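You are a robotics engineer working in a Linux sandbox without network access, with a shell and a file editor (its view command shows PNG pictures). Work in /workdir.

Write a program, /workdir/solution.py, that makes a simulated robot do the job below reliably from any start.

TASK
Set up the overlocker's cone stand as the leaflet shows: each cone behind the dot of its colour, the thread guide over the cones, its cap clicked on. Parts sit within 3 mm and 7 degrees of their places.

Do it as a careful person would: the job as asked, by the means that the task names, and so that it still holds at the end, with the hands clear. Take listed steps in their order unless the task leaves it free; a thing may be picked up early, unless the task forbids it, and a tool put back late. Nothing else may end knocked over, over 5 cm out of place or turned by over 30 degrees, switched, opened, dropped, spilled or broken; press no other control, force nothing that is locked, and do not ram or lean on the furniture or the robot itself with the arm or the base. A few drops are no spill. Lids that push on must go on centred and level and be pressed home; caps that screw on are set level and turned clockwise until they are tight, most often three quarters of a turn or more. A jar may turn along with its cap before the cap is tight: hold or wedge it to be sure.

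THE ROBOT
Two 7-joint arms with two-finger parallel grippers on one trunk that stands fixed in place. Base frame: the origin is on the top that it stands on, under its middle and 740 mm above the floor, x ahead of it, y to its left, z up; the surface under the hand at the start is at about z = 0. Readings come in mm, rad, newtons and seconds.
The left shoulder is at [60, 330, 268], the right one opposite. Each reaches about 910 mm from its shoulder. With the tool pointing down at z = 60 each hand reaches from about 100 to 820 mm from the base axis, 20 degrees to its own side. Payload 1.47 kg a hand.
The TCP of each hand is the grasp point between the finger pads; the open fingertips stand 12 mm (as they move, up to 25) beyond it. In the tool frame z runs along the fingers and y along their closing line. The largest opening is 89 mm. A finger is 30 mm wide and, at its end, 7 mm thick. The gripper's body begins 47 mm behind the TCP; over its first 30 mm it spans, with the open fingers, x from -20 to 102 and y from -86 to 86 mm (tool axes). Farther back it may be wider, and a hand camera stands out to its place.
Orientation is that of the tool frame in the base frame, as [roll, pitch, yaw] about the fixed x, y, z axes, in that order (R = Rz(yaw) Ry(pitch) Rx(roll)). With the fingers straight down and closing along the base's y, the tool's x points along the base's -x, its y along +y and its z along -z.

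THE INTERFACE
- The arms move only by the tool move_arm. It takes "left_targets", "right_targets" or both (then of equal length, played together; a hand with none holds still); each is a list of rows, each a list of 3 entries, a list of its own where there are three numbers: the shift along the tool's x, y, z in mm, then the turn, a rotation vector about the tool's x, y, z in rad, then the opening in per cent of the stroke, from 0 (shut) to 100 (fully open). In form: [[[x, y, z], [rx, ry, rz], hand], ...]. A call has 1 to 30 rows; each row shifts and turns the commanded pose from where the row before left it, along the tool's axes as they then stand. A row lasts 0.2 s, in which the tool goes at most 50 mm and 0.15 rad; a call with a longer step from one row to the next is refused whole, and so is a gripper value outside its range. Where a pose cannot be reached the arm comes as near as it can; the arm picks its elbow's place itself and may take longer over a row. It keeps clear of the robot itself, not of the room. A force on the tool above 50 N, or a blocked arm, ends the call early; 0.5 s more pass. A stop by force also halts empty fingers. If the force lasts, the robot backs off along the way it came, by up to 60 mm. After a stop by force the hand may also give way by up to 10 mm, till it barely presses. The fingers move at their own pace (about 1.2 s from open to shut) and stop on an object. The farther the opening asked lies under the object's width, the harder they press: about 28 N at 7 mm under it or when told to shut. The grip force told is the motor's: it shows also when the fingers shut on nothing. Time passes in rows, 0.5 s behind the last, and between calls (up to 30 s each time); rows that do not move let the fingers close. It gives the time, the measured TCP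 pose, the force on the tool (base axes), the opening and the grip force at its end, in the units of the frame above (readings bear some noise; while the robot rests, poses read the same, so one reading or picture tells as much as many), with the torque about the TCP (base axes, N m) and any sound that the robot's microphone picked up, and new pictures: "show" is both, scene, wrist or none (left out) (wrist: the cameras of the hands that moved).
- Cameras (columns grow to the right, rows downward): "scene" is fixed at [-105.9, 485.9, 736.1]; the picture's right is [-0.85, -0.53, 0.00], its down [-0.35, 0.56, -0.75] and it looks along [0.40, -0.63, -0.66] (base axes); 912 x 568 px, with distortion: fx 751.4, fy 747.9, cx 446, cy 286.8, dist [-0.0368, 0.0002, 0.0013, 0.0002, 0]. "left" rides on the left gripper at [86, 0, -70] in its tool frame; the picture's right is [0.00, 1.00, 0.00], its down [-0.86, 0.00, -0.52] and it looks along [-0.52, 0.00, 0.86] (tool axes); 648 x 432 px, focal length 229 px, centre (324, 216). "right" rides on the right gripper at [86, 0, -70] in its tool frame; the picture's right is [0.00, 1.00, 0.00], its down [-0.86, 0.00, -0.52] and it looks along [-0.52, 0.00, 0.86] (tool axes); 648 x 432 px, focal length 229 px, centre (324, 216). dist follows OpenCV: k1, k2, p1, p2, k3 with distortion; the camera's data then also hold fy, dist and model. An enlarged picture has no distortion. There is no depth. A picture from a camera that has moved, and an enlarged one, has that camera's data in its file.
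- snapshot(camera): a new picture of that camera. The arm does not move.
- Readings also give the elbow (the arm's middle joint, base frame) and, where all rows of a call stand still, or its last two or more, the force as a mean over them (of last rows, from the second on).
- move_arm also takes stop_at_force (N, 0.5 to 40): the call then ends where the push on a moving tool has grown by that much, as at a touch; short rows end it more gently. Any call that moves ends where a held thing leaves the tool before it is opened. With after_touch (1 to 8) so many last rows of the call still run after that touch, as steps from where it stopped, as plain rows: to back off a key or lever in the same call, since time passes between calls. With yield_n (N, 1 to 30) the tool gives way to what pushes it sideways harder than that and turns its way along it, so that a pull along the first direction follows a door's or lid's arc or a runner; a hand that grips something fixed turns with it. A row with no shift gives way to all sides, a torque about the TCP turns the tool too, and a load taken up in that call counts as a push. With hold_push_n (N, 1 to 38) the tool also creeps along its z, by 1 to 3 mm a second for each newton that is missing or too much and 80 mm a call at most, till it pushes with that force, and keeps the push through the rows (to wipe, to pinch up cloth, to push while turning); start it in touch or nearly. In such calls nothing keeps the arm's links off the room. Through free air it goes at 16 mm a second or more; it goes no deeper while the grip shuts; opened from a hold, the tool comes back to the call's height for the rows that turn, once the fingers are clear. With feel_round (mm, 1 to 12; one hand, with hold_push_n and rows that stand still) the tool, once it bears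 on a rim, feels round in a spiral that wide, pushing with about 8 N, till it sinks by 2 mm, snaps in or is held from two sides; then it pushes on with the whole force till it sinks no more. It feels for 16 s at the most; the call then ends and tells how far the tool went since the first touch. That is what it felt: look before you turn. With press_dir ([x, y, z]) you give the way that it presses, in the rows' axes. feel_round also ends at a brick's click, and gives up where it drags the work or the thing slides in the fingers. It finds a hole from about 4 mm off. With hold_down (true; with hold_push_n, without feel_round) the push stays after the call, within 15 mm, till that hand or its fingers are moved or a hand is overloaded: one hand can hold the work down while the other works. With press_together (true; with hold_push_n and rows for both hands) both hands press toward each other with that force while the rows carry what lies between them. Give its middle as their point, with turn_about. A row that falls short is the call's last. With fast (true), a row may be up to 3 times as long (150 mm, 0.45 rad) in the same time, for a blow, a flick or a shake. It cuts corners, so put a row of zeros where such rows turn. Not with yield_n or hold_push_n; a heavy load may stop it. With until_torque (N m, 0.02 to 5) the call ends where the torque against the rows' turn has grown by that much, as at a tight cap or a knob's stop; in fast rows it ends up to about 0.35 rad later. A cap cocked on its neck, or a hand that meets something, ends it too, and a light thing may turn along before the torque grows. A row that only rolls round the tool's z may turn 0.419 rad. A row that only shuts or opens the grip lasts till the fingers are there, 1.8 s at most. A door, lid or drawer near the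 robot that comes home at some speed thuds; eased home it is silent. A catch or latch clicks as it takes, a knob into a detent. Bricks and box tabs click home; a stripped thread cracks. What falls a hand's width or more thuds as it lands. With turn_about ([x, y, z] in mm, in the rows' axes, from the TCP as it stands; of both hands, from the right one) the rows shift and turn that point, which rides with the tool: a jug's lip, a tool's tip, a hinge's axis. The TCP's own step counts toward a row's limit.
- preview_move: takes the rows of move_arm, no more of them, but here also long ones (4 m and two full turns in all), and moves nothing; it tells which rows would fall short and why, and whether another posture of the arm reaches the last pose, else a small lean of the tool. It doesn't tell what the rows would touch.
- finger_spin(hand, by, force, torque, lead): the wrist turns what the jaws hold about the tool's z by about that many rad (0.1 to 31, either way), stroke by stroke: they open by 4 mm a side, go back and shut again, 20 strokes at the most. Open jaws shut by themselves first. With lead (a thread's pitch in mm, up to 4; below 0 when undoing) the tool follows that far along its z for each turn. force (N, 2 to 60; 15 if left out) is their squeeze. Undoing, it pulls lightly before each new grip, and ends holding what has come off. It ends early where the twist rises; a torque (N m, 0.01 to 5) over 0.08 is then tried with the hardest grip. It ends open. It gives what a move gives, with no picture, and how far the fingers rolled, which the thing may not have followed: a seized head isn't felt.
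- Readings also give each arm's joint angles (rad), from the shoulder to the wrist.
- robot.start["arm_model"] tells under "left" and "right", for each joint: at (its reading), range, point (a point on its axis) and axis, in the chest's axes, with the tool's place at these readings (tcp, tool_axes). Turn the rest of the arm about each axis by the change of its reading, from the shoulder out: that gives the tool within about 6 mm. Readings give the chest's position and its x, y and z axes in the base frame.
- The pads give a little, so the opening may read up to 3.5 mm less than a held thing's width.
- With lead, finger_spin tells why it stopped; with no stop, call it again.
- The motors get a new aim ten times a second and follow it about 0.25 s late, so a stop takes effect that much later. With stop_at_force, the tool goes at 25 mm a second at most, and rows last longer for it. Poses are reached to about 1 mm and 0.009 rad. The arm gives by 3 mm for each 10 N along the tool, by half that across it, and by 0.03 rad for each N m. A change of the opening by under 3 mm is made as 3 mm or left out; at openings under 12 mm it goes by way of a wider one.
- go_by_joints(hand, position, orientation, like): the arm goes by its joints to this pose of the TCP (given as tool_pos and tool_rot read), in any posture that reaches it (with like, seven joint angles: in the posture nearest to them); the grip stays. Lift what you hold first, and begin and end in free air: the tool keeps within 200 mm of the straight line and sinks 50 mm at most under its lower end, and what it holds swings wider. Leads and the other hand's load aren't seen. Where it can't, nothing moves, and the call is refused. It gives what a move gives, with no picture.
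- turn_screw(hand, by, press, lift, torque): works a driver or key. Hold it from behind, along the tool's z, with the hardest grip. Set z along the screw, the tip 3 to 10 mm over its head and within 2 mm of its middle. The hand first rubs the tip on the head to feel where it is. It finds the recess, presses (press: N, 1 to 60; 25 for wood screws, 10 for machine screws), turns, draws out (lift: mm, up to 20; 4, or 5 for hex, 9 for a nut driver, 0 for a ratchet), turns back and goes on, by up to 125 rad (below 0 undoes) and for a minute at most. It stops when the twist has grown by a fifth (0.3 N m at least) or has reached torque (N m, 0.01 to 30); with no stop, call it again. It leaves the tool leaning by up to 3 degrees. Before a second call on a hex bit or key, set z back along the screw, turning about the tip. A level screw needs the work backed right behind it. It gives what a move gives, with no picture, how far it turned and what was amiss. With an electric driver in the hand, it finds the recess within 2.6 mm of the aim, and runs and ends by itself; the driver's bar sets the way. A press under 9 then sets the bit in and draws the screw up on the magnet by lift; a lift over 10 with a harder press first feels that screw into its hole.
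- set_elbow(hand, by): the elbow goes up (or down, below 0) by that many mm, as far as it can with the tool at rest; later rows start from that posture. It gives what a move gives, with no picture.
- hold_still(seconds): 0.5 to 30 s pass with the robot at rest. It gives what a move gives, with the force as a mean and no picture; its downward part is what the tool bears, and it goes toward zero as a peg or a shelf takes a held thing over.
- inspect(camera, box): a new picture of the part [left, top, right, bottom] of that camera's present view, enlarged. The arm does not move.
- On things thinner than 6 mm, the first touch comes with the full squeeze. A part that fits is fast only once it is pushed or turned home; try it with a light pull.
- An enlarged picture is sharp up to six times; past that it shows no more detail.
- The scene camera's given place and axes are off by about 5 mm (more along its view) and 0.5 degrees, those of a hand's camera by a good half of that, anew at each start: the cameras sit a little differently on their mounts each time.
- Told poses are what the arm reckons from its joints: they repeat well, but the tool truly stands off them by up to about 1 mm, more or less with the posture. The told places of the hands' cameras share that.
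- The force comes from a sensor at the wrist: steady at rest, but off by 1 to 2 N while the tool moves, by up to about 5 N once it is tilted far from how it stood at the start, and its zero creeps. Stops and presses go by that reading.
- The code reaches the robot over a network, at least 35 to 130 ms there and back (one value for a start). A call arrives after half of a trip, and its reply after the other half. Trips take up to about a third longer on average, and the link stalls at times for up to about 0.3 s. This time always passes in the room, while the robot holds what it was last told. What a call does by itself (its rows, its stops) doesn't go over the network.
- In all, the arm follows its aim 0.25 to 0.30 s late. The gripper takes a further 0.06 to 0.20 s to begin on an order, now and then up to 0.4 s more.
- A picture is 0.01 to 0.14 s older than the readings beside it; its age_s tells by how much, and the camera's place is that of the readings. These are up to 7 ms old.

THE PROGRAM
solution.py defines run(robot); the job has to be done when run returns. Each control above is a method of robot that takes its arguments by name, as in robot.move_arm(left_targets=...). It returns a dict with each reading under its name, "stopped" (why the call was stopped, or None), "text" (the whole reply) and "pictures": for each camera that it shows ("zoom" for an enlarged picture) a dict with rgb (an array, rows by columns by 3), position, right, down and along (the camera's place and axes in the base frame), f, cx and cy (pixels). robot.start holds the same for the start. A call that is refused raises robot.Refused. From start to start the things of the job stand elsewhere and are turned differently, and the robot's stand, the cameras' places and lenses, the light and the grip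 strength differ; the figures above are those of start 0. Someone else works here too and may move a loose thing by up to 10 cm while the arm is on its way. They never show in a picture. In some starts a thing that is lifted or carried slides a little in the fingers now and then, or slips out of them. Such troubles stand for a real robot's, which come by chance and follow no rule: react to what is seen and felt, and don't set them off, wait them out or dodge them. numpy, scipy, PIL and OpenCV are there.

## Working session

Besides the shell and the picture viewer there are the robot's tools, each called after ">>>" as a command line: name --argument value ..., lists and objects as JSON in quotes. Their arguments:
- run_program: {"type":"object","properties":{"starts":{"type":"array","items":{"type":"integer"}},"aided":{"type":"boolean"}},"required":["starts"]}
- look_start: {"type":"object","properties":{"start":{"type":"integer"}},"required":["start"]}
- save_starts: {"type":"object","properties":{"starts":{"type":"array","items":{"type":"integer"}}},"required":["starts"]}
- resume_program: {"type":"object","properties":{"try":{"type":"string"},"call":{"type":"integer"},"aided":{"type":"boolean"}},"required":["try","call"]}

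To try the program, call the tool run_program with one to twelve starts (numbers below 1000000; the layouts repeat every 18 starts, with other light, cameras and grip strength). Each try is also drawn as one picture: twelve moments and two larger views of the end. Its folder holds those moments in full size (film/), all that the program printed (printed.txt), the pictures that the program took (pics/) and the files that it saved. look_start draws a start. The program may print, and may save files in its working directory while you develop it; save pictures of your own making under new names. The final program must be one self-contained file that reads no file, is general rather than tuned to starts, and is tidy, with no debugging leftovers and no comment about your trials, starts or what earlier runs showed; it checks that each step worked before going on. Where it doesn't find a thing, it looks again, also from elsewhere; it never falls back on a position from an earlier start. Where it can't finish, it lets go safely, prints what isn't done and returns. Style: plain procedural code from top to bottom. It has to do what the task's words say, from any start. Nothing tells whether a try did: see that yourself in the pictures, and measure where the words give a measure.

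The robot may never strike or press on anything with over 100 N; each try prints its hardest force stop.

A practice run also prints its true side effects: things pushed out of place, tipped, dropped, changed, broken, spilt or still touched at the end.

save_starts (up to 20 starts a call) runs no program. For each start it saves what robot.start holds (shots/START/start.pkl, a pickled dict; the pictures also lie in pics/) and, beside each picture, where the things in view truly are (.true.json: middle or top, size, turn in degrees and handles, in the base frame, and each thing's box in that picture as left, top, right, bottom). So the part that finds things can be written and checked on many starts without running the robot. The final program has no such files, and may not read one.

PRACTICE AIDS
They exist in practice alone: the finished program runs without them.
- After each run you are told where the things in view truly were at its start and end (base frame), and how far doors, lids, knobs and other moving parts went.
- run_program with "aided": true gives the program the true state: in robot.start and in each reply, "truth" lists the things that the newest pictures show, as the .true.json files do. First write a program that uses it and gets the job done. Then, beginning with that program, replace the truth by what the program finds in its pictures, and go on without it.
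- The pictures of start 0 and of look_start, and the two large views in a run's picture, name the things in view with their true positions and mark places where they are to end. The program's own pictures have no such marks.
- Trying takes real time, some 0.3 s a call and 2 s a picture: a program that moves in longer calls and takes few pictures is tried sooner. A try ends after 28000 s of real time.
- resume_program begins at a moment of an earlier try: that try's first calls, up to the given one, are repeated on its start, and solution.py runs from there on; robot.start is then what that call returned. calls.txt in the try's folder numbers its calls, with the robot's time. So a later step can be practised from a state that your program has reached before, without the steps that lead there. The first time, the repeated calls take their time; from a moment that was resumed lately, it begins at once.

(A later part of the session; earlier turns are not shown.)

```bash
cd /workdir && cat src/c3_look.py src/z_dev.py src/z_rec.py
```

```text
# ---------------------------------------------------------------- looking

REACH = (-150, -1000), (800, 1000)          # the corners of the area that is searched
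OVERVIEW = {'right': (-1.25, -0.35, 0.55), 'left': (-0.75, 0.15)}       # bearings to look from
PARTS = ([('cone', colour, 1) for colour in COLOURS]
         + [(kind, None, count) for kind, count in (('holder', 4), ('guide', 1), ('felt', 4), ('thick mast', 1),
                                                    ('thin mast', 1), ('pin', 4), ('cap', 1))])


def look(job, hand):
    return view_of(job, hand, job.robot.snapshot(camera=hand))


def look_thoroughly(job, hand):
    """A picture, and enlargements of the part of it that lies ahead of the fingers."""
    boxes = [[30, 20, 354, 236], [294, 20, 618, 236]]
    return [look(job, hand)] + [view_of(job, hand, job.robot.inspect(camera=hand, box=box)) for box in boxes]


def look_closely(job, hand, points, margin):
    """An enlarged picture of these points, with a margin in mm around them."""
    wide = job.lenses[hand]
    wide.camera = tool_pose(job, hand) @ wide.on_tool @ job.mounts[hand]
    pixels, scale = project(wide, points)
    low, high = (pixels - margin * scale[:, None]).min(axis=0), (pixels + margin * scale[:, None]).max(axis=0)
    frame = np.array(wide.rgb.shape[1::-1])
    half = frame / 2 * np.clip(((high - low) / frame).max(), 1 / 6, 1)
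    centre = np.clip((low + high) / 2, half, frame - half)
    box = [int(edge) for edge in (*(centre - half), *(centre + half))]
    return view_of(job, hand, job.robot.inspect(camera=hand, box=box))


def head(item):
    """Points on as much of a part as a close look takes in."""
    points = SKINS[item.kind]
    top = [0, 0, HANDLING[item.kind].height]
    reach = {'guide': 62, 'thick mast': 70, 'thin mast': 70}.get(item.kind, 999) if lean(item.pose) < 0.5 else 999
    return moved(item.pose, points[np.linalg.norm(points - top, axis=1) < reach])


def overview(job, variant):
    """Pictures of the whole table from high up; each variant takes them from other places."""
    views = []
    for hand, angles in OVERVIEW.items():
        for angle in angles:
            twist = np.pi + (0, 1.3, -1.3)[variant % 3]
            pose = around(hand, angle + 0.2 * (variant % 2), 380, max(340, job.tallest + 90), twist)
            job.opening[hand] = STROKE
            travel(job, hand, pose, False)
            set_fingers(job, hand, STROKE)
            views += look_thoroughly(job, hand) if variant else [look(job, hand)]
    return views


def round_the_plate(job, hand):
    """Pictures of the plate from two heights and from all sides."""
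    spot = min((job.plate.pose @ shift(0, y) for y in (-76, -38, 0, 38, 76)), key=lambda pose: abs(radius(hand, pose) - 400))
    views = []
    for z, twist in ((240, 0.6), (190, 0.6), (190, 2.2), (240, np.pi), (190, -2.2), (190, -0.6), (240, -1.5)):
        pose = around(hand, bearing(hand, spot), radius(hand, spot), spot[2, 3] + z, twist)
        if posture(hand, pose, False):
            travel(job, hand, pose, False)
            views.append(look(job, hand))
    line(job, hand, shift(z=60) @ job.aim[hand])
    return views


def measure_mat(job, views):
    """Finds the mat anew, now that the plate and the cameras are known."""
    job.built = [job.plate]
    job.mat.pose = (hunches(job, views, ground_grid(job, *REACH), 'mat', 'olive', 0, 1) + [job.mat.pose])[0]
    fit(views, job.mat, job.built, job.mat.pose, (3, 3, 0.1, 0, 0, 0.01), (20, 20, 0))
    job.built = [job.mat, job.plate]


def table_in(job, views):
    """The outline of the table top: the patch of its colour that lies round the mat."""
    grid = ground_grid(job, *REACH)
    on_mat = cv2.dilate((grid[..., 2] > 0).astype(np.uint8), np.ones((21, 21)))
    wood = on_mat | (votes(job, views, grid, 'table', [0]) > 0.6)
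    _, patches = cv2.connectedComponents(cv2.erode(wood, np.ones((7, 7))))
    top = np.vstack([grid[patches == patches[grid[..., 2] > 0].max()],
                     moved(job.mat.pose, CORNERS['mat'] * [1.6, 1.2, 0])])
    return cv2.convexHull(top[:, :2].astype(np.float32))


def leaflet_in(job, views):
    """Points on the leaflet: the paper that leans away behind the mat."""
    grid = ground_grid(job, *REACH)
    paper = cv2.blur(votes(job, views, grid, 'white', [15]), (5, 5)) > 0.5
    points = grid[::4, ::4][cv2.morphologyEx(paper.astype(np.uint8), cv2.MORPH_CLOSE, np.ones((15, 15)))[::4, ::4] > 0]
    x, y, _ = moved(inverse(job.plate.pose), points).T
    behind = (x > 230) & (np.abs(y) < 330)
    points[:, 2] = np.clip(2 * (x - x[behind].min(initial=300)) + 20, 0, 250)
    return points[behind & (x < 420)]


def dots_in(job, views):
    """The colours of the plate's dots, in the order of the pins."""
    hues = {'red': (1, 0.17), 'blue': (-0.3, 0.9), 'green': (-0.9, -0.4), 'yellow': (0.17, -1)}
    seen = []
    for y in SLOTS:
        points = moved(job.plate.pose, disc(3, PLATE, DOT, y)[::5])
        seen.append(sum((sample(log_colours(view.rgb) - job.whites[view.hand], project(view, points)[0][None])
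                         [0, in_sight(view, points, []), :2]).sum(axis=0) for view in views))
    return max(permutations(COLOURS), key=lambda order: sum(unit(hue) @ hues[name] for hue, name in zip(seen, order)))


def take_note(job, views, low, high):
    """Brings the list of loose parts up to date with these pictures, between two corners of the table."""
    for item in job.things:
        inside = (middle(item)[:2] > low).all() and (middle(item)[:2] < high).all()
        if inside and TINT_OF.get(item.kind) != 'steel' and fill(job, views, item) < 0.4:
            forget(job, item)
    grid = ground_grid(job, low, high)
    for kind, colour, count in PARTS:
        is_wanted = job.wanted == (kind, colour)
        known = [item for item in job.things if not (is_wanted and is_doubtful(job, item))] + job.built
        missing = count - sum((item.kind, item.colour) == (kind, colour) for item in known)
        if missing > 0:
            job.things += find(job, views, grid, kind, colour, missing, homes(job, kind) + [job.seat] * is_wanted)
    take_stock(job)


def find_stands(job, views):
    """Finds the wooden stands that parts come in. The guide hides its rests, so they are found by way of it."""
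    corners = moved(job.mat.pose, CORNERS['mat'])
    grid = ground_grid(job, corners.min(axis=0), corners.max(axis=0))
    for kind in ('rack', 'tall block', 'low block'):
        job.built += find(job, views, grid, kind)
    places = hunches(job, views, grid + [0, 0, REST], 'guide', 'white', 0, 3)
    job.built += [thing('rests', shift(z=-REST) @ guide.pose) for guide in find(job, views, grid, 'guide', places=places)]


def get_bearings(job):
    """Finds the fixed things, calibrates both hand cameras on the plate, and finds the parts."""
    for hand in SHOULDERS:
        job.lenses[hand] = view_of(job, hand, job.robot.start)
        job.lenses[hand].on_tool = inverse(tool_pose(job, hand)) @ job.lenses[hand].camera
    views, job.table = [], np.float32(oblong(*np.ptp(REACH, axis=0), 0, *np.mean(REACH, axis=0))[:, :2])
    for variant in range(3):
        views += overview(job, variant)
        own = [view for view in views if view.hand == 'right']
        balance(job, 'right', own)
        job.built = []
        for kind in ('mat', 'plate'):
            job.built += find(job, own, ground_grid(job, *REACH), kind)
        if len(job.built) == 2:
            break
    else:
        raise Mishap('the mat and the base plate are not to be seen')
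    job.mat, job.plate = job.built
    for hand in ('left', 'right'):
        views += round_the_plate(job, hand)
        own = [view for view in views if view.hand == hand]
        calibrate(job, hand, own)
        balance(job, hand, own)
    measure_mat(job, views)
    job.table, job.clutter, job.dots = table_in(job, views), leaflet_in(job, views), dots_in(job, views)
    job.wall = job.table[..., 0].max()
    find_stands(job, views)
    take_note(job, views, *REACH)


def survey(job, variant):
    take_note(job, overview(job, variant), *REACH)


def look_around(job, hand):
    """Searches the table under the hand from three sides."""
    spot, views = job.aim[hand], []
    set_fingers(job, hand, STROKE)
    distance = np.clip(radius(hand, spot), 300, job.wall - 220)
    for twist in (sideways(job, hand), np.pi, -sideways(job, hand)):
        pose = around(hand, bearing(hand, spot), distance, max(260, job.tallest + 80), twist)
        travel(job, hand, pose, False)
        views += look_thoroughly(job, hand)
    take_note(job, views, spot[:2, 3] - 400, spot[:2, 3] + 400)


def look_again(job, plan):
    """Checks from above that the things around a part are as they were. Returns whether the part is."""
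    spot = middle(plan.item)
    take_note(job, [look(job, plan.hand)], spot[:2] - 200, spot[:2] + 200)
    for item in job.things:
        if item.kind == plan.item.kind and np.linalg.norm(middle(item) - spot) < 10:
            item.pose, plan.item = plan.item.pose, item
            return True
    return False


def measure_loose(job, hand, item):
    """Measures a loose part from close by. Returns whether it is there; if not, it is forgotten."""
    forget(job, item)
    expected = thing(item.kind, item.pose)
    views = [look_closely(job, hand, head(item), 18)]
    lies_free = item.kind in STANDS_ALONE or item.kind == 'guide' or lean(item.pose) > 0.9
    if is_rod(item):
        fit_rod(job, views, item)
    else:
        settle(job, views, item, 15, lies_free)
    if not lies_free:
        item.score = fit(views, item, beside(job, item), item.pose @ shift(z=10), (0.5, 0.5, 0.2, 0.02, 0.02, 0.05))
    elif item.score < 0.62 and not is_rod(item):
        unsettle(job, views, item, expected.pose)
    if item.kind == 'cap' or item.kind in ('felt', 'holder') and item.score < 0.55:
        rethink(job, views, item)
    if item.kind != 'guide':
        item.score *= credit(job, views, item)
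    if lies_free and item.score < 0.55:
        grid = ground_grid(job, middle(expected)[:2] - 120, middle(expected)[:2] + 120)
        for other in find(job, views, grid, item.kind, item.colour):
            if other.score > item.score + 0.03:
                item.pose, item.score = other.pose, other.score
    if item.kind == 'cap' and is_reversed(views[0], item, expected.pose):
        item.pose = end_for_end(item)
    if item.score > 0.42:
        job.things.append(item)
    else:
        job.refuted.append(expected)
    take_stock(job)
    return item.score > 0.42


def measure_grip(job, plan, jolted=False):
    """Measures how the held part lies in the fingers, where it may have slid, or swung after a jolt."""
    tool, kind = tool_pose(job, plan.hand), plan.item.kind
    squeezed = job.now[plan.hand + '_grip_width'] / 54 if kind == 'felt' else 1
    start, pads = tool @ np.diag([1, squeezed, 1, 1]) @ inverse(plan.grip), tool @ shift(z=15)
    held = thing(kind, start)
    views = [look_closely(job, plan.hand, head(held) if kind == 'guide' else moved(start, SKINS[kind]), 14)]
    in_line = plan.grip[2, 2] < -0.98
    held.score = fit(views, held, [], pads, (1, 0.3, 4, 0.004, 0.025, 0.004) if in_line else (3, 0.3, 3, 0.01, 0.08, 0.01),
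                     (1.2 if in_line else 6, 0, 12))
    for angle in (0, 0.2, -0.2, 0.45, -0.45) if held.score < 0.55 and (jolted or not in_line) else ():
        trial = thing(kind, change_in(pads, (0, 0, 0, 0, angle, 0)) @ start)
        trial.score = fit(views, trial, [], pads, (3, 0.3, 3, 0.01, 0.1, 0.01), (18, 0, 14)) - 0.1
        held = max(held, trial, key=lambda option: option.score)
    if held.score > 0.36:
        plan.grip = plan.grip @ inverse(tool) @ start @ inverse(held.pose) @ tool


def measure_seat(job, plan, slot):
    """Measures what the held part is to go on, as its hand sees it from where it is."""
    hand, kind = plan.hand, plan.item.kind
    held = thing(kind, tool_pose(job, hand) @ inverse(plan.grip))
    seat = seat_of(job, kind, slot)
    mouth = moved(seat, disc(18, HANDLING[kind].depth))
    base = job.fitted.get((RESTS_ON[kind], slot))
    if RESTS_ON[kind] in ('plate', 'pin'):
        mark = disc(42, PLATE, -8, SLOTS[slot]) if kind == 'cone' else disc(4, PLATE, DOT, SLOTS[slot])
        points = mouth if kind == 'thick mast' else np.vstack([mouth, moved(job.plate.pose, mark)])
        views = [look_closely(job, hand, points, 12)]
        before = job.plate.pose
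        fit(views, job.plate, beside(job, job.plate) + [held], seat, (2, 2, 0.1, 0, 0, 0.002), (5, 5, 0))
        for item in job.fitted.values():
            item.pose = job.plate.pose @ inverse(before) @ item.pose
        play, span = 0.2, None
    else:
        views = [look_closely(job, hand, np.vstack([mouth, mouth - [0, 0, 35]]), 14)]
        play, span = 1.5, (4, 4, 0) if kind == 'cap' else (7, 7, 0)
    if base:
        base.score = fit(views, base, beside(job, base) + [held], base.pose @ shift(z=10),
                         (play, play, 0.1, 0.015, 0.015, 0.01), span)
    job.seat = seat_of(job, kind, slot)


def sits(job, hand, placed):
    """Whether a part that was let go shows in its place; its pose is then the measured one."""
    play = 8 if placed.kind == 'guide' else 3
    if placed.kind == 'guide':
        placed.pose = change_in(placed.pose, SAG) @ placed.pose
    seat = middle(placed)
    views = [look_closely(job, hand, head(placed), 10 + play)]
    placed.score = fit(views, placed, beside(job, placed), placed.pose, (play / 4, play / 4, 0.2, 0.015, 0.015, 0.01),
                       (play, play, 0))
    if placed.kind == 'guide':
        foot = seat_of(job, 'thick mast', 0)
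        x, y, z = moved(inverse(foot), placed.pose[:3, 3])
        job.fitted['thin mast', 0].pose = foot @ turn(-y / z, x / z) @ shift(z=FOOT['thin mast'])
    return placed.score > (0.38 if placed.kind == 'guide' else 0.52) and np.linalg.norm(middle(placed) - seat) < play + 1


# ---- dev wrapper
import builtins,traceback,time
_log=open('log.txt','w')
np.set_printoptions(precision=1,suppress=True,linewidth=200)
def print(*a): builtins.print(*a,file=_log,flush=True)
_KNOWN=('time','text','pictures','truth','arm_model','stopped','head pan, tilt')
class _Spy:
    def __init__(s,r): s.r=r; s.n=0; s.start=r.start; s.Refused=r.Refused
    def __getattr__(s,name):
        def f(**k):
            s.n+=1; h=k.get('hand') or k.get('camera') or ('left' if 'left_targets' in k else 'right')
            try: r=getattr(s.r,name)(**k)
            except s.r.Refused as e: _REP.append(None); print('#%d REFUSED'%s.n,name,str(e)[:200],np.array(k.get('position',0))); raise
            _REP.append(_pack(r))
            if name=='preview_move':
                if 'every row' not in r['text']: print('#%d preview'%s.n,r['text'][:250])
            elif name not in('snapshot','inspect','hold_still'):
                ex={a:b for a,b in r.items() if not a.startswith(('left_','right_','chest','right joints','left joints','stopped in')) and a not in _KNOWN}
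                opt={a:b for a,b in k.items() if a in('stop_at_force','hold_push_n','feel_round','yield_n')}
                print('   #%d %.0fs %s %s'%(s.n,r['time'],h[0],'J' if name=='go_by_joints' else 'm'),np.array(r[h+'_tool_pos']),'F',np.array(r[h+'_contact_force']),'w',r[h+'_grip_width'],r[h+'_gripper_force'],list(opt.values()) or '',np.array(r[h+'_joint angles']) if name=='go_by_joints' else '',(r['stopped'] or '')[:90].replace('the force on the tool changed by as much as was asked','touch'),ex or '')
            return r
        return f
_run,_take,_fit,_carry=run,take,fit_part,carry
def take(job,plan):
    print(' take',_d(plan.item),plan.hand,'cost %.0f'%plan.cost,'flip',plan.take.flipped,'put' if plan.put else 'stop %s L%.1f'%(plan.stop[:3,3],lean(plan.stop)),'toollean %.2f pitch %.2f'%(np.pi-lean(plan.take.tool),np.arctan2(-plan.grip[0,2],-plan.grip[2,2])))
    return _take(job,plan)
_DROPS=set(); _drag=drag_out
def drag_out(job,item): print(' DRAG',_d(item)); r=_drag(job,item); print(' dragged',r); return r
def carry(job,plan,pose):
    key=(plan.item.kind,sum(k==plan.item.kind for k,_ in job.fitted))
    for mode in ('way','seat'):
      if key+(mode,) in _DROPS and plan.put:
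        _DROPS.discard(key+(mode,)); hand=plan.hand; goal=raised(job,plan.put.tool,hang_of(plan.grip))
        if mode=='way':
            k=_RNG.integers(-1,4)
            try:
                if k>=0: swing(job,hand,arc(hand,job.aim[hand],goal,plan.take.flipped,5)[k],plan.take.flipped)
            except Mishap: pass
            d=unit((goal[:3,3]-job.aim[hand][:3,3])*[1,1,0])*_RNG.uniform(20,90)*(k>=0)+[*_RNG.normal(0,4,2),5]; st=45
        else:
            _carry(job,plan,pose); line(job,hand,shift(*_RNG.normal(0,9,2),-15)@job.aim[hand]); d=[*_RNG.normal(0,2,2),0]; st=.7
        job.held=None; job.opening[hand]=HANDLING[key[0]].wide
        try: line(job,hand,shift(*d)@job.aim[hand]@turn(0,*_RNG.normal(0,.05,2)),step=st)
        except Mishap: pass
        job.held=plan; print('INJECTED DROP',key,mode,job.aim[hand][:3,3]); raise Mishap('it slipped out of the fingers')
    return _carry(job,plan,pose)
_adv=advance; _TP=[0]; LIMIT=450
def advance(job,slot):
    if job.now['time']-_TP[0]>LIMIT: raise RuntimeError('DEV TIME LIMIT')
    return _adv(job,slot)
def fit_part(job,kind,slot):
    _TP[0]=job.now['time']
    print('==',kind,slot,'real %.0f cpu %.0f'%(time.time()-_T0,time.process_time())); return _fit(job,kind,slot)
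def run(robot):
    global _RNG
    _RNG=np.random.default_rng(int(robot.start['pictures']['left']['rgb'].sum()))
    if INJECT: _DROPS.update(INJECT(_RNG))
    try: _run(_Spy(robot))
    except Exception: print('CRASH',traceback.format_exc())
INJECT=None


# ---- dev recording
import pickle,time,copy
_REP=[]; _N=[0]; _T0=time.time()
def _pack(r):
    r=dict(r)
    if r.get('pictures'): r['pictures']={k:dict(p,rgb=cv2.imencode('.png',p['rgb'],[cv2.IMWRITE_PNG_COMPRESSION,1])[1]) for k,p in r['pictures'].items()}
    return r
def _state(job):
    s=SimpleNamespace(**{k:v for k,v in vars(job).items() if k not in('robot','skins','lenses','now')})
    s.now={k:v for k,v in job.now.items() if k!='pictures'}
    s.lenses={h:SimpleNamespace(f=v.f,centre=v.centre,on_tool=v.on_tool,rgb=np.zeros((432,648,0))) for h,v in job.lenses.items()}
    return s
def _d(it): return '%s%s(%.0f,%.0f,%.0f)%s s%.2f'%(it.kind,'/'+it.colour[0] if it.colour else '',*middle(it),' L%.2f'%lean(it.pose) if lean(it.pose)>.06 else '',it.score)
def _rv(T): return (Rotation.from_matrix(T[:3,:3]).as_rotvec()*100).round(1)
def _recorded(name):
    f=globals()[name]
    def g(job,*a):
        _N[0]+=1; n=_N[0]; before=pickle.dumps((_state(job),a)); _REP.clear(); old=list(job.things); t0=time.process_time()
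        g0=a[0].grip if name=='measure_grip' else None; s0=job.seat; p0=a[1].pose if name in('measure_loose','sits') else None
        out=None
        try: out=f(job,*a); return out
        finally:
            pickle.dump(dict(name=name,before=before,replies=list(_REP),start=_pack(job.robot.start) if name=='get_bearings' else None),open('v%03d_%s.pkl'%(n,name),'wb'))
            if name=='measure_grip': d=inverse(g0)@a[0].grip; m='d %s r %s s%.2f'%(d[:3,3],_rv(d),_S[0])
            elif name=='measure_seat': d=inverse(s0)@seat_of(job,a[0].item.kind,a[1]); m='d %s r %s s%s'%(d[:3,3],_rv(d),['%.2f'%s for s in _S[::-1][:2]])
            elif p0 is not None: d=inverse(p0)@a[1].pose; m='%s d %s r %s %s'%(_d(a[1]),d[:3,3],_rv(d),out)
            else: m=' '.join(['-'+_d(i) for i in old if not any(i is j for j in job.things)]+['+'+_d(i) for i in job.things if not any(i is j for j in old)])
            if name in('measure_loose','sits','measure_grip','look_around','survey'):
                T=[t for r in _REP if r for t in (r.get('truth') or [])]; w=job.wanted
                T={tuple(t['centre']):t for t in T if _NAME[w[0]] in t['name'] and (not w[1] or w[1] in t['name'])}
                it=a[1] if p0 is not None else thing(w[0],tool_pose(job,a[0].hand)@inverse(a[0].grip)) if name=='measure_grip' else None
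                if it and T:
                    c=moved(it.pose,(CORNERS[it.kind].min(axis=0)+CORNERS[it.kind].max(axis=0))/2); t=min(T.values(),key=lambda t:np.linalg.norm(c-t['centre']))
                    m+=' ERR %s tilt %.0f/%s'%(c-t['centre'],np.degrees(lean(it.pose)),t['tilt'])
                    if name=='sits': m+=' TRUE %s'%(list(map(int,t['centre'])),)
                elif T: m+=' TRUE '+' '.join('%s/%s'%(tuple(map(int,k)),t['tilt']) for k,t in T.items() if not any(b.kind==w[0] and np.linalg.norm(middle(b)[:2]-k[:2])<8 for b in job.built))
            if name=='get_bearings': m+=' BUILT '+' '.join(_d(i) for i in job.built)+' %s %s'%(getattr(job,'dots',''),{h:M[:3,3] for h,M in job.mounts.items()})
            print('  v%03d %s [%.0fs] %s'%(n,name,time.process_time()-t0,m)); _S.clear()
    globals()[name]=g
_NAME={'pin':'spool pin','felt':'felt','holder':'holder','cone':'overlock cone','thick mast':'thick','thin mast':'thin','guide':'guide','cap':'cap'}
_S=[]; _fit0=fit
def fit(*a,**k):
    s=_fit0(*a,**k); _S.append(s); return s
for _n in 'get_bearings survey look_around look_again measure_loose measure_grip measure_seat sits'.split(): _recorded(_n)
```

```bash
cd /workdir && cat src/c1_fit.py
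```

```text
# ---------------------------------------------------------------- fitting a shape to pictures

BODIES = {kind: [np.unique(ConvexHull(np.vstack([ring[::1 + len(ring) // 40] for ring in rings])).equations.round(4), axis=0)
                 for rings, _ in shape] for kind, shape in SHAPES.items()}


def project(view, points):
    """The pixels where points show, and how many pixels make a millimetre there."""
    local = (points - view.camera[:3, 3]) @ view.camera[:3, :3]
    scale = view.f / np.maximum(local[..., 2:], 5)
    return local[..., :2] * scale + view.centre, scale[..., 0]


def sample(image, pixels):
    return cv2.remap(image, pixels.astype(np.float32), None, cv2.INTER_LINEAR)


def blot(mask, pixels):
    cv2.fillConvexPoly(mask, cv2.convexHull(pixels.round().astype(np.int32)), 0)


def view_of(job, hand, reply):
    """A hand camera's picture, with where it was taken from and which of it is clear of the hand."""
    picture = reply['pictures'].get('zoom') or reply['pictures'][hand]
    camera = shift(*picture['position'])
    camera[:3, :3] = np.c_[picture['right'], picture['down'], picture['along']]
    view = SimpleNamespace(hand=hand, camera=camera @ job.mounts[hand], f=picture['f'], rgb=picture['rgb'],
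                           centre=np.array([picture['cx'], picture['cy']]) - 0.5, edges={}, tints={},
                           clear=np.pad(np.ones(np.subtract(picture['rgb'].shape[:2], 6), np.float32), 3))
    half = job.now[hand + '_grip_width'] / 2
    finger = np.vstack([oblong(31, 10, fingertips(2 * half) + 1, 0, half + 4.5),
                        oblong(33, 26, -25, 0, half + 12.5), oblong(33, 26, -60, 0, half + 12.5)])
    knuckle = np.vstack([oblong(38, 24, -12, 0, half + 16), oblong(38, half + 30, -60, 0, half / 2 + 35)])
    palm = np.vstack(block(72, 130, -80, -46, -4))
    for corners in (finger, finger * [1, -1, 1], knuckle, knuckle * [1, -1, 1], palm):
        blot(view.clear, project(view, moved(tool_pose(job, hand), corners))[0])
    return view


def is_behind(eye, points, pose, planes):
    """Which of the points a convex body hides from the eye."""
    heights = moved(inverse(pose), np.vstack([eye, points])) @ planes[:, :3].T + planes[:, 3] + 0.25
    start, end = heights[0], heights[1:]
    crossing = start / (start - end + 1e-9)
    enters = np.where(start > 0, np.where(end > 0, 2, crossing), 0).max(axis=1)
    leaves = np.where((start <= 0) & (end > 0), crossing, 1).min(axis=1)
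    return enters < leaves


def in_sight(view, points, items):
    """Which of the points are in the picture and hidden neither by the hand nor by these things."""
    pixels, _ = project(view, points)
    seen = sample(view.clear, pixels[None])[0] > 0.5
    low, high = pixels[seen].min(axis=0, initial=1e6), pixels[seen].max(axis=0, initial=-1e6)
    for item in items:
        covered, _ = project(view, moved(item.pose, CORNERS[item.kind]))
        if (covered.min(axis=0) < high).all() and (covered.max(axis=0) > low).all():
            for planes in BODIES[item.kind]:
                seen[seen] = ~is_behind(view.camera[:3, 3], points[seen], item.pose, planes)
    return seen


def outline(view, item, others):
    """Points on the edges that a thing shows in a picture, and the pixel directions across these edges."""
    lines = []
    for rings, edges in SHAPES[item.kind]:
        corners = np.vstack(rings)
        pixels, _ = project(view, moved(item.pose, corners))
        lines += [corners[cv2.convexHull(pixels.astype(np.float32), returnPoints=False)[:, 0]]] + edges
    lines = [moved(item.pose, along_edges(line, max(2.5, np.ptp(CORNERS[item.kind]) / 100))) for line in lines]
    starts, ends = np.vstack(lines), np.vstack([np.roll(line, -1, axis=0) for line in lines])
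    seen = in_sight(view, (starts + ends) / 2, [item] + others)
    along = unit(project(view, ends[seen])[0] - project(view, starts[seen])[0])
    return (starts + ends)[seen] / 2, along[:, ::-1] * [1, -1]


def edge_strength(view, blur, pixels, across):
    """How clearly, from 0 to 1, the picture changes in the direction `across` at each row of pixels."""
    blur = round(max(1.0, blur))
    if blur not in view.edges:
        smooth = cv2.GaussianBlur(view.rgb + np.float32(12), (0, 0), blur)
        level = cv2.GaussianBlur(smooth, (0, 0), 2 * blur)
        red, green, blue = np.moveaxis((cv2.Sobel(smooth, -1, 1, 0) + 1j * cv2.Sobel(smooth, -1, 0, 1)) / level, 2, 0)
        squares = (0.3 * blur) ** 2 * ((red + green + blue) ** 2 / 9 + 2 * (red - green) ** 2 + 2 * (blue - green) ** 2)
        view.edges[blur] = np.dstack([squares.real, squares.imag]).astype(np.float32)
    doubled = np.c_[across[:, 0] ** 2 - across[:, 1] ** 2, 2 * across[:, 0] * across[:, 1]]
    step = np.sqrt(np.maximum(0, np.einsum('ijk,ik->ij', sample(view.edges[blur], pixels), doubled)))
    return step / (step + 0.1)


def match_edges(view, item, others, reach):
    """Pairs the thing's outline with the nearest edges of the picture, up to `reach` mm away.

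    Gives the points, the normals of the planes through the eye that they should lie in, and the
    weights of these pairs; None where the thing is out of sight.
    """
    points, across = outline(view, item, others)
    if len(points) < 8:
        return None
    pixels, scale = project(view, points)
    steps = np.linspace(-1, 1, 25)
    probes = pixels[:, None] + across[:, None] * (np.maximum(reach * scale, 1.5)[:, None] * steps)[..., None]
    strength = edge_strength(view, np.median(scale) * reach / 7, probes, across)
    peaks = (strength >= np.roll(strength, 1, axis=1)) & (strength >= np.roll(strength, -1, axis=1))
    merit = (strength * peaks * np.exp(-steps ** 2))[:, 1:-1]
    found = probes[np.arange(len(points)), merit.argmax(axis=1) + 1]
    normals = np.c_[across, -np.sum(across * (found - view.centre), axis=1) / view.f] @ view.camera[:3, :3].T
    return SimpleNamespace(view=view, points=points, across=across, normals=normals, weights=merit.max(axis=1),
                           noise=np.maximum(reach / 4, 0.5 / scale))


def misfit(match, motion):
    """The weighted gaps between matched edges once the thing has moved; wild ones count for little."""
    gaps = np.sum((moved(motion, match.points) - match.view.camera[:3, 3]) * match.normals, axis=1) / match.noise
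    return match.weights * gaps / np.sqrt(1 + gaps ** 2 / 2) * np.sqrt(min(1, 60 / len(gaps)))


def change_in(frame, change):
    """The motion in the base frame for a shift and a turn in this frame's axes."""
    return frame @ shift(*change[:3]) @ turn(*change[3:]) @ inverse(frame)


def scan(views, item, others, frame, span):
    """Shifts the thing, by up to `span` along the frame's axes, to where its outline meets most edges."""
    step = max(1.2, max(span) / (8 if min(span) else 12))
    grid = np.stack(np.meshgrid(*[step * np.arange(-(size // step), size // step + 1) for size in span]), axis=-1)
    shifts = grid.reshape(-1, 3) @ frame[:3, :3].T
    score = -0.03 * np.linalg.norm(shifts, axis=1) / max(span)
    for view in views:
        points, across = outline(view, item, others)
        if len(points) >= 8:
            few = slice(None, None, 1 + len(points) // 200)
            pixels, scale = project(view, points[few, None] + shifts)
            score += edge_strength(view, 0.5 * step * np.median(scale), pixels, across[few]).mean(axis=0)
    item.pose = shift(*shifts[score.argmax()]) @ item.pose


def fit(views, item, others, frame, slack, span=None):
    """Moves the thing so that its outline lies on the pictures' edges. Returns how well it does, 0 to 1.

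    `slack` tells how far off the thing's pose is likely to be, as shifts along and turns about the
    axes of `frame`; `span` asks for a wider search first.
    """
    guess = item.pose
    if span:
        scan(views, item, others, frame, span)
    frame = item.pose @ inverse(guess) @ frame
    start, slack, amounts = item.pose, np.array(slack, float), np.zeros(6)
    for reach in (4, 2.5, 2.5, 1.5, 1.0, 0.7):
        matches = [match for view in views for match in [match_edges(view, item, others, reach)] if match]
        if not matches:
            return 0.0
        undo = start @ inverse(item.pose)

        def residuals(amounts):
            motion = change_in(frame, amounts * slack) @ undo
            return np.concatenate([misfit(match, motion) for match in matches] + [amounts])

        amounts = least_squares(residuals, amounts, method='lm', max_nfev=40).x
        item.pose = change_in(frame, amounts * slack) @ start
    return np.concatenate([match.weights for match in matches]).mean()


def calibrate(job, hand, views):
    """Works out how a camera really sits on its mount, from its pictures of the plate from all round."""
    for span in (18, 5):
        sights = []
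        for view in views:
            seen = thing('plate', job.plate.pose)
            if fit([view], seen, [], seen.pose, (5, 5, 10, 0.01, 0.01, 0.01), (span, span, span)) > 0.33:
                sights.append((match_edges(view, seen, [], 1.5), inverse(seen.pose)))

        def poses(amounts):
            return (change_in(np.eye(4), amounts[:6] * (4, 4, 10, 0.006, 0.006, 0.006)),
                    change_in(job.plate.pose, amounts[6:] * (8, 8, 0, 0, 0, 0.03)) @ job.plate.pose)

        def residuals(amounts):
            mount, pose = poses(amounts)
            return np.concatenate([misfit(match, match.view.camera @ inverse(match.view.camera @ mount) @ pose @ undo)
                                   for match, undo in sights] + [amounts])

        mount, job.plate.pose = poses(least_squares(residuals, np.zeros(12)).x)
        job.mounts[hand] = job.mounts[hand] @ mount
        for view in views:
            view.camera = view.camera @ mount
```

```bash
cd /workdir && cat src/c2_find.py
```

```text
# ---------------------------------------------------------------- finding things by their colour

CELL = 3.0                                  # the table is searched in squares of this size

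# The lowest and the highest redness, blueness and brightness of each tint, against white.
TINTS = {
    'white': ((-0.13, -0.07, -0.65), (0.07, 0.18, 9)),
    'steel': ((-0.14, -0.07, -1.6), (0.2, 0.25, 9)),
    'dark': ((-0.14, -0.11, -9), (0.14, 0.3, -0.55)),
    'olive': ((-0.45, -0.26, -9), (-0.15, 0, -0.1)),
    'table': ((0.01, -0.35, -9), (0.2, -0.06, 9)),
    'wood': ((0.12, -0.55, -9), (0.33, -0.18, 9)),
    'orange': ((0.27, -9, -9), (0.8, -0.3, 9)),
    'red': ((0.85, -0.3, -9), (9, 9, 9)),
    'blue': ((-0.7, 0.45, -9), (0.2, 9, 9)),
    'green': ((-9, -9, -9), (-0.6, 0, 9)),
    'yellow': ((0, -9, -9), (0.31, -0.8, 9)),
}
TINT_OF = {'mat': 'olive', 'plate': 'white', 'rack': 'wood', 'low block': 'wood', 'tall block': 'wood',
           'pin': 'steel', 'felt': 'dark', 'holder': 'orange', 'thick mast': 'steel',
           'thin mast': 'steel', 'guide': 'white', 'cap': 'dark'}

# By how much a thing may be tipped over when it is at rest.
RESTS = {'pin': [0, 1.571], 'felt': [0, 1.571], 'holder': [0, 1.692, np.pi], 'cone': [0, 1.669],
         'thick mast': [0, 1.556], 'thin mast': [0, 1.524], 'cap': [0, 1.571, np.pi]}
TOPS = {'pin': 100, 'thick mast': 165, 'thin mast': 89}         # the height of the face that shows upright steel


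def log_colours(rgb):
    """Redness, blueness and brightness, such that a change of light only adds a constant."""
    red, green, blue = np.moveaxis(np.log(rgb + np.float32(4)), -1, 0)
    return np.stack([red - green, blue - green, green], axis=-1)


def balance(job, hand, views):
    """Learns what white looks like in one camera: as the lightest patches that are not burnt out."""
    pixels = np.vstack([view.rgb[:len(view.rgb) // 2].reshape(-1, 3) for view in views])
    pixels = pixels[pixels.max(axis=1) < 250]
    lightness = pixels.min(axis=1)
    job.whites[hand] = np.median(log_colours(pixels[lightness >= np.percentile(lightness, 97)]), axis=0)
    for view in views:
        view.tints = {}


def has_tint(job, view, colours, tint):
    return cv2.inRange(colours - job.whites[view.hand], *np.array(TINTS[tint], float)) > 0


def stands_out(job, view, colours):
    """Where a picture differs from the coloured mat or table round it, or is darker than the white plate."""
    size = 1 + 2 * int(view.f / 12)
    background = log_colours(cv2.medianBlur(view.rgb, size))
    differs = np.linalg.norm((colours - background) * [1, 1, 0.8], axis=2) > 0.1
    differs = np.uint8(differs & ~has_tint(job, view, background, 'steel'))
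    darker = np.uint8(cv2.morphologyEx(colours[..., 2], cv2.MORPH_BLACKHAT, np.ones((size, size))) > 0.3)
    off_plate = np.ones_like(darker)
    blot(differs, project(view, moved(job.plate.pose, np.vstack(block(89, 307, 0, PLATE, -7))))[0])
    blot(off_plate, project(view, moved(job.plate.pose, oblong(83, 301, PLATE, -7)))[0])
    return np.where(off_plate, differs, cv2.morphologyEx(darker, cv2.MORPH_CLOSE, np.ones((size // 9, size // 9)))) > 0


def tinted(job, view, tint):
    """1 where the picture has this tint. Steel also has to stand out from what it lies on."""
    if tint not in view.tints:
        colours = log_colours(cv2.GaussianBlur(view.rgb, (0, 0), 0.7))
        mask = has_tint(job, view, colours, tint)
        if tint == 'white':                     # burnt-out and very dim pixels have no hue to go by
            mask |= view.rgb.min(axis=2) > 225
        elif tint == 'dark':
            mask |= colours[..., 2] < job.whites[view.hand][2] - 2.1
        elif tint == 'steel':
            mask &= stands_out(job, view, colours)
        view.tints[tint] = np.packbits(mask)
    return np.unpackbits(view.tints[tint], count=view.clear.size).reshape(view.clear.shape).astype(np.float32)


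def ground(job, points, margin=0.0):
    """The height of the table, or of the mat or the plate, under these points or within a margin of them."""
    heights = np.zeros(points.shape[:-1])
    for item in job.built:
        if item.kind in ('mat', 'plate'):
            (low, high), _ = SHAPES[item.kind][0]
            level = moved(inverse(item.pose), points)[..., :2]
            inside = ((level > low[2, :2] - margin) & (level < low[0, :2] + margin)).all(axis=-1)
            heights[inside] = np.maximum(heights[inside], item.pose[2, 3] + high[0, 2])
    return heights


def ground_grid(job, low, high):
    """Points all over the ground between two corners."""
    x, y = np.meshgrid(np.arange(low[0], high[0], CELL), np.arange(low[1], high[1], CELL))
    grid = np.dstack([x, y, np.zeros_like(x)])
    grid[..., 2] = ground(job, grid)
    return grid


def bare(view, known):
    """1 where a picture shows neither the hand nor one of the known things; the mat and the plate are ground."""
    clear = view.clear.copy()
    for item in known:
        for rings, _ in SHAPES[item.kind][item.kind in ('mat', 'plate'):]:
            blot(clear, project(view, moved(item.pose, np.vstack(rings)))[0])
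    return cv2.erode(clear, np.ones((2 + int(view.f / 80),) * 2))


def votes(job, views, grid, tint, heights, known=()):
    """For each point of the grid, the share of the pictures that show the tint at all these heights over it."""
    total, weight = np.zeros((2, *grid.shape[:2]), np.float32)
    for view in views:
        clear = bare(view, known)
        spots = [project(view, grid + [0, 0, height]) for height in heights]
        seen = np.min([sample(clear, pixels) for pixels, _ in spots], axis=0) * spots[0][1] ** 2
        total += seen * np.min([sample(tinted(job, view, tint), pixels) for pixels, _ in spots], axis=0)
        weight += seen
    return total / (weight + 0.02)


def room_at(job, point):
    """How far a point is inside the part of the table where loose things can be."""
    return min(cv2.pointPolygonTest(job.table, point[:2], True), point[0] + 25, job.wall - 110 - point[0],
               np.linalg.norm(list(FEET.values()) - point[:2], axis=1).min() - 75,
               np.linalg.norm(job.clutter[:, :2] - point[:2], axis=1).min(initial=999) - 12)


def resting(kind, tip):
    """The pose of a thing that rests tipped over by this angle, with its main body over the origin."""
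    pose = turn(y=tip) @ shift(*-MIDDLES[kind])
    return shift(z=-moved(pose, CORNERS[kind])[:, 2].min()) @ pose


def is_round(kind, pose):
    """Whether a thing in this pose looks the same however it is turned about the vertical."""
    return len(SHAPES[kind][0][0][0]) > 4 and bool(abs(pose[2, 2]) > 0.8)


def hunches(job, views, grid, kind, tint, tip, count):
    """The poses in which a thing's footprint best covers patches of its tint on the table."""
    rest = resting(kind, tip)
    bodies = [moved(rest, np.vstack(rings)) for rings, _ in SHAPES[kind]]
    size, height = np.linalg.norm(np.vstack(bodies)[:, :2], axis=1).max(), bodies[0][:, 2].max()
    heights = [0.2 * height, 0.85 * height] if height > 30 else [0.8 * height]
    if kind in TOPS and not tip:
        heights = [TOPS[kind]]
    shares = votes(job, views, grid, tint, heights, job.things + job.built)
    half = int(size / CELL) + 5
    yaws = [0] if is_round(kind, rest) else np.arange(0, np.pi, min(0.26, 8 / size))
    flips = [0] if is_round(kind, rest) or kind in (*TOPS, 'felt') else [0, np.pi]
    if kind in COMES_IN.values():
        yaws = [heading(job.plate.pose)]        # the wooden stands lie square with the plate
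    best, best_yaw = np.zeros((2, *shares.shape), np.float32)
    for yaw in yaws:
        free = np.ones((2 * half + 1, 2 * half + 1), np.float32)
        for body in bodies:
            blot(free, moved(turn(z=yaw), body)[:, :2] / CELL + half)
        footprint, margin = 1 - free, free - cv2.erode(free, np.ones((7, 7)))
        kernel = footprint / footprint.sum() - margin / margin.sum()
        score = cv2.filter2D(shares, -1, kernel, borderType=cv2.BORDER_CONSTANT)
        best_yaw[score > best], best = yaw, np.maximum(best, score)
    peaks = np.argwhere((best == cv2.dilate(best, np.ones((11, 11)))) & (best > 0.12))
    peaks = [tuple(peak) for peak in peaks if room_at(job, grid[tuple(peak)]) > 0]
    return [shift(*grid[peak]) @ turn(z=best_yaw[peak] + flip) @ rest
            for peak in sorted(peaks, key=lambda peak: -best[peak])[:count] for flip in flips]


def homes(job, kind):
    """Where a kind of part stands in its wooden stand."""
    spots = [shift(0, y) for y in RACK] if kind == 'pin' else [shift(z=REST * (kind == 'guide'))]
    return [item.pose @ spot for item in job.built if item.kind == COMES_IN.get(kind) for spot in spots]


def is_at_home(job, item):
    return lean(item.pose) < 0.5 and any(apart(home, item.pose) < 6 for home in homes(job, item.kind))


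def is_doubtful(job, item):
    return item.score < DOUBTFUL - 0.1 * is_at_home(job, item)


def beside(job, item):
    """Everything that is known but this thing, and but the mat, which hides nothing."""
    return [other for other in job.things + job.built if other is not item and other.kind != 'mat']


def inner_points(item):
    corners = moved(item.pose, np.vstack([along_edges(ring, 20)[::1 + len(ring) // 10]
                                          for ring in SHAPES[item.kind][0][0]]))
    return np.vstack([middle(item) + share * (corners - middle(item)) for share in (0.5, 0.8)])


def best_views(job, views, item):
    """The few pictures that show a good part of a thing largest."""
    points = inner_points(item)
    shares = np.array([in_sight(view, points, beside(job, item)).mean() for view in views])
    merits = shares * (shares > 0.3) * [project(view, middle(item))[1] for view in views]
    return [views[index] for index in np.argsort(merits)[::-1][:4] if merits[index] > 0.3 * merits.max()]


def fill(job, views, item):
    """How much of a thing shows its tint, 0 to 1; 1 where the pictures show too little of it to tell."""
    points, count, shown = inner_points(item), 0, []
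    for view in views:
        seen = in_sight(view, points, beside(job, item))
        count += seen.sum()
        if item.kind == 'cone':                 # its tube is of another colour
            seen &= ~is_behind(view.camera[:3, 3], points, item.pose, BODIES['cone'][1])
        shown += list(sample(tinted(job, view, item.colour or TINT_OF[item.kind]), project(view, points)[0][None])[0, seen])
    return np.mean(shown) if shown and count > 0.6 * len(points) else 1.0


def land(job, item):
    """Moves a thing up or down till it rests on what is under it. Returns by how much."""
    points = moved(item.pose, SKINS[item.kind])
    lift = -points[:, 2].min()
    for other in job.things + job.built:
        corners = moved(other.pose, CORNERS[other.kind])
        if (corners.min(axis=0) < points.max(axis=0))[:2].all() and (corners.max(axis=0) > points.min(axis=0))[:2].all():
            for planes in BODIES[other.kind]:
                x, y, z = other.pose[:3, :3] @ planes[:, :3].T
                outside = moved(inverse(other.pose), points) @ planes[:, :3].T + planes[:, 3] + 3 * np.hypot(x, y)
                upward = z > -0.01
                ways_out = -outside / np.where(upward, np.maximum(z, 0.01), z)
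                top, bottom = ways_out[:, upward].min(axis=1), ways_out[:, ~upward].max(axis=1)
                lift = top[(top > bottom) & (bottom < 15)].max(initial=lift)
    item.pose = shift(z=lift) @ item.pose
    return abs(lift)


def settle(job, views, item, span, lies_free, tilted=False):
    """Fits a thing at about the lean that it is thought to have. One that lies free must rest on something."""
    spin, others = 0.1 * (not is_round(item.kind, item.pose)), beside(job, item)
    slack = (3, 3, 4, 0.15, 0.15, spin) if tilted else (3, 3, 0.4, 0.008, 0.008, spin)
    item.score = fit(views, item, others, shift(*middle(item)), slack, (span, span, 0))
    lift = land(job, item) if lies_free else 0
    if 1 < lift < 30:
        slack = (3, 3, 0.4, 0.01 + 0.03 * tilted, 0.01 + 0.03 * tilted, spin)
        item.score = fit(views, item, others, shift(*middle(item)), slack, (2 + lift, 2 + lift, 0))
        lift = land(job, item)
    item.score *= lift < 3.5


def lay(job, rod):
    """Tips a fallen pin or mast about its middle till it rests as low as it can."""
    across = unit(np.cross(rod.pose[:3, 2], [0, 0, 1]))
    for step in (0.09, 0.02):
        trials = [thing(rod.kind, change_in(shift(*middle(rod)), (0, 0, 0, *across * step * count)) @ rod.pose)
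                  for count in range(-4, 5)]
        for trial in trials:
            land(job, trial)
        rod.pose = min(trials, key=lambda trial: middle(trial)[2]).pose


def fit_rod(job, views, rod):
    """Fits a fallen pin or mast by its tint, as its edges are faint; they only tell its two ends apart.

    Its score is how much more of it shows as steel than of the ground round it.
    """
    length, half = HANDLING[rod.kind].height, HANDLING[rod.kind].girth / 2
    ahead, aside = np.reshape(np.meshgrid(np.linspace(-0.15, 1.15, 27), [-half - 7, -half - 3, -3, 0, 3, half + 3, half + 7]), (2, -1))
    inside = (np.abs(ahead - 0.5) < 0.49) & (np.abs(aside) < half)
    known = [item for item in beside(job, rod) if TINT_OF.get(item.kind) != 'wood']
    masks = [(view, np.dstack([np.ones_like(view.clear), tinted(job, view, 'steel')]) * bare(view, known)[..., None])
             for view in views]
    for step in (4, 2.5, 1):
        lay(job, rod)
        across = unit(np.cross(rod.pose[:3, 2], [0, 0, 1]))
        points = rod.pose[:3, 3] + np.outer(ahead * length, rod.pose[:3, 2]) + np.outer(aside, across)
        frame = shift(*middle(rod)) @ turn(z=np.arctan2(across[1], across[0]))
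        motions = np.array([change_in(frame, step * np.array([0.6 * x, 1.5 * y, 0, 0, 0, 0.015 * yaw]))
                            for x in range(-4, 5) for y in range(-6, 7) for yaw in range(-4, 5)])
        tried = points @ motions[:, :3, :3].transpose(0, 2, 1) + motions[:, None, :3, 3]
        seen, shown = np.moveaxis(sum(sample(mask, project(view, tried)[0]) for view, mask in masks), 2, 0)
        shares = shown / np.maximum(seen, 1)
        scores = (shares[:, inside].sum(axis=1) / np.maximum(np.minimum(seen, 1)[:, inside].sum(axis=1), 0.8 * inside.sum())
                  - shares[:, ~inside].mean(axis=1))
        rod.pose = motions[scores.argmax()] @ rod.pose
    lay(job, rod)
    rod.score = scores.max()
    if rod.kind != 'pin' and rod.score > 0.3:
        ends = [thing(rod.kind, pose) for pose in (rod.pose, end_for_end(rod))]
        for end in ends:
            settle(job, views, end, 5, True)
        rod.pose = max(ends, key=lambda end: end.score).pose


def unsettle(job, views, item, guess):
    """Tries whether a thing leans on something instead, from several tilts; it takes a clearly better fit."""
    centre, to_beat = middle(thing(item.kind, guess)), item.score + 0.03
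    sight = views[0].camera[:3, 3] - centre
    gentle = disc(0.35 if item.kind in STANDS_ALONE else 0.15, 0)[::8]
    steep = disc(0.75, 0)[::5] if item.kind == 'felt' else []
    for tilt in [(0, 0, 0), *gentle, *steep]:
        trial = thing(item.kind, shift(*centre) @ turn(*tilt) @ shift(*-centre) @ guess)
        if np.linalg.norm(tilt) > 0.5:
            trial.pose = shift(*sight / sight[2] * 15) @ trial.pose
        settle(job, views, trial, 10, True, True)
        if 0.36 < trial.score < 0.65:
            settle(job, views, trial, 4, True, True)
        if trial.score > to_beat:
            item.pose, item.score, to_beat = trial.pose, trial.score, trial.score
        if trial.score > 0.6:
            break


def rethink(job, views, item):
    """Tries all the ways in which a stubby thing can rest where it is, and takes the one that fits best."""
    spot, to_beat = shift(*middle(item)[:2]), item.score + 0.04
    for rest in (resting(item.kind, tip) for tip in RESTS[item.kind]):
        for yaw in [0] if is_round(item.kind, rest) else np.arange(16) * np.pi / 8:
            trial = thing(item.kind, spot @ turn(z=yaw) @ rest)
            land(job, trial)
            settle(job, views, trial, 10, True)
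            if trial.score > to_beat:
                item.pose, item.score, to_beat = trial.pose, trial.score, trial.score


def is_reversed(view, cap, before):
    """Whether a cap is fitted end for end: by the hole in its foot if an end shows, or else by how it was before."""
    facing = unit(view.camera[:3, 3] - middle(cap)) @ cap.pose[:3, 2]
    if abs(facing) < 0.45:
        return cap.pose[:3, 2] @ before[:3, 2] < 0
    rings = np.stack([disc(size, HANDLING['cap'].height * (facing > 0)) for size in np.arange(4, 6.6, 0.5)], axis=1)
    pixels, scale = project(view, moved(cap.pose, rings))
    along = unit(np.roll(pixels[:, 0], 1, axis=0) - np.roll(pixels[:, 0], -1, axis=0))
    has_hole = edge_strength(view, 0.3 * scale.mean(), pixels, along[:, ::-1] * [1, -1]).max(axis=1).mean() > 0.49
    return has_hole == (facing > 0)


def is_rod(item):
    """Whether a thing is a pin or a mast that has fallen over."""
    return item.kind in TOPS and lean(item.pose) > 0.9


def credit(job, views, item):
    """How far a fit is to be believed, 0 to 1, by the tint inside it. Upright steel mirrors the ground, and is rare."""
    if item.kind in TOPS:
        return 1.0 if is_rod(item) or is_at_home(job, item) or item.pose[2, 3] > 40 else 0.85
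    return np.sqrt(fill(job, views, item))


def overlap(item, other):
    return np.linalg.norm(middle(item) - middle(other)) < (25 if item.kind == other.kind else 10)


def find(job, views, grid, kind, colour=None, wanted=1, places=()):
    """Up to `wanted` things of one kind that the pictures show and that are not known yet.

    They are looked for at the given places, and, until enough are found for sure, all over the grid.
    """
    known = [item for item in job.things + job.built if (item.kind in HANDLING) == (kind in HANDLING)]
    found = []
    for anywhere in (False, True):
        poses = places if not anywhere else [
            pose for tip in RESTS.get(kind, [0])
            for pose in hunches(job, views, grid, kind, colour or TINT_OF[kind], tip, wanted + (7 if kind in TOPS and tip else 3))]
        trials = [thing(kind, pose, colour) for pose in poses]
        shown = [(item, near, item.pose) for item in trials if (near := best_views(job, views, item))]
        lie_free = anywhere and kind in HANDLING
        for item, near, _ in shown:
            if is_rod(item):
                fit_rod(job, near, item)
            else:
                settle(job, near, item, 12, lie_free)
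        for item, near, guess in shown:
            may_lean = lie_free and kind not in TOPS and (kind != 'felt' or lean(guess) < 0.9)
            if may_lean and not any(other.score > 0.52 and overlap(item, other) for other in trials):
                unsettle(job, near, item, guess)
        for item, near, _ in shown:
            item.score *= 0.7 ** sum(overlap(item, other) and item.pose[:3, 2] @ other.pose[:3, 2] > 0.85
                                     for other in job.refuted)
            item.score *= 1 if room_at(job, middle(item)) > (45 if is_rod(item) else 5) else 0.5
            item.score *= credit(job, near, item)
        for item in sorted(trials, key=lambda item: -item.score):
            if item.score > (0.3 if kind in HANDLING else 0.12) and not any(overlap(item, other) for other in known + found):
                found.append(item)
        if sum(not is_doubtful(job, item) for item in found) >= wanted:
            break
    return sorted(found, key=lambda item: is_doubtful(job, item))[:wanted]
```

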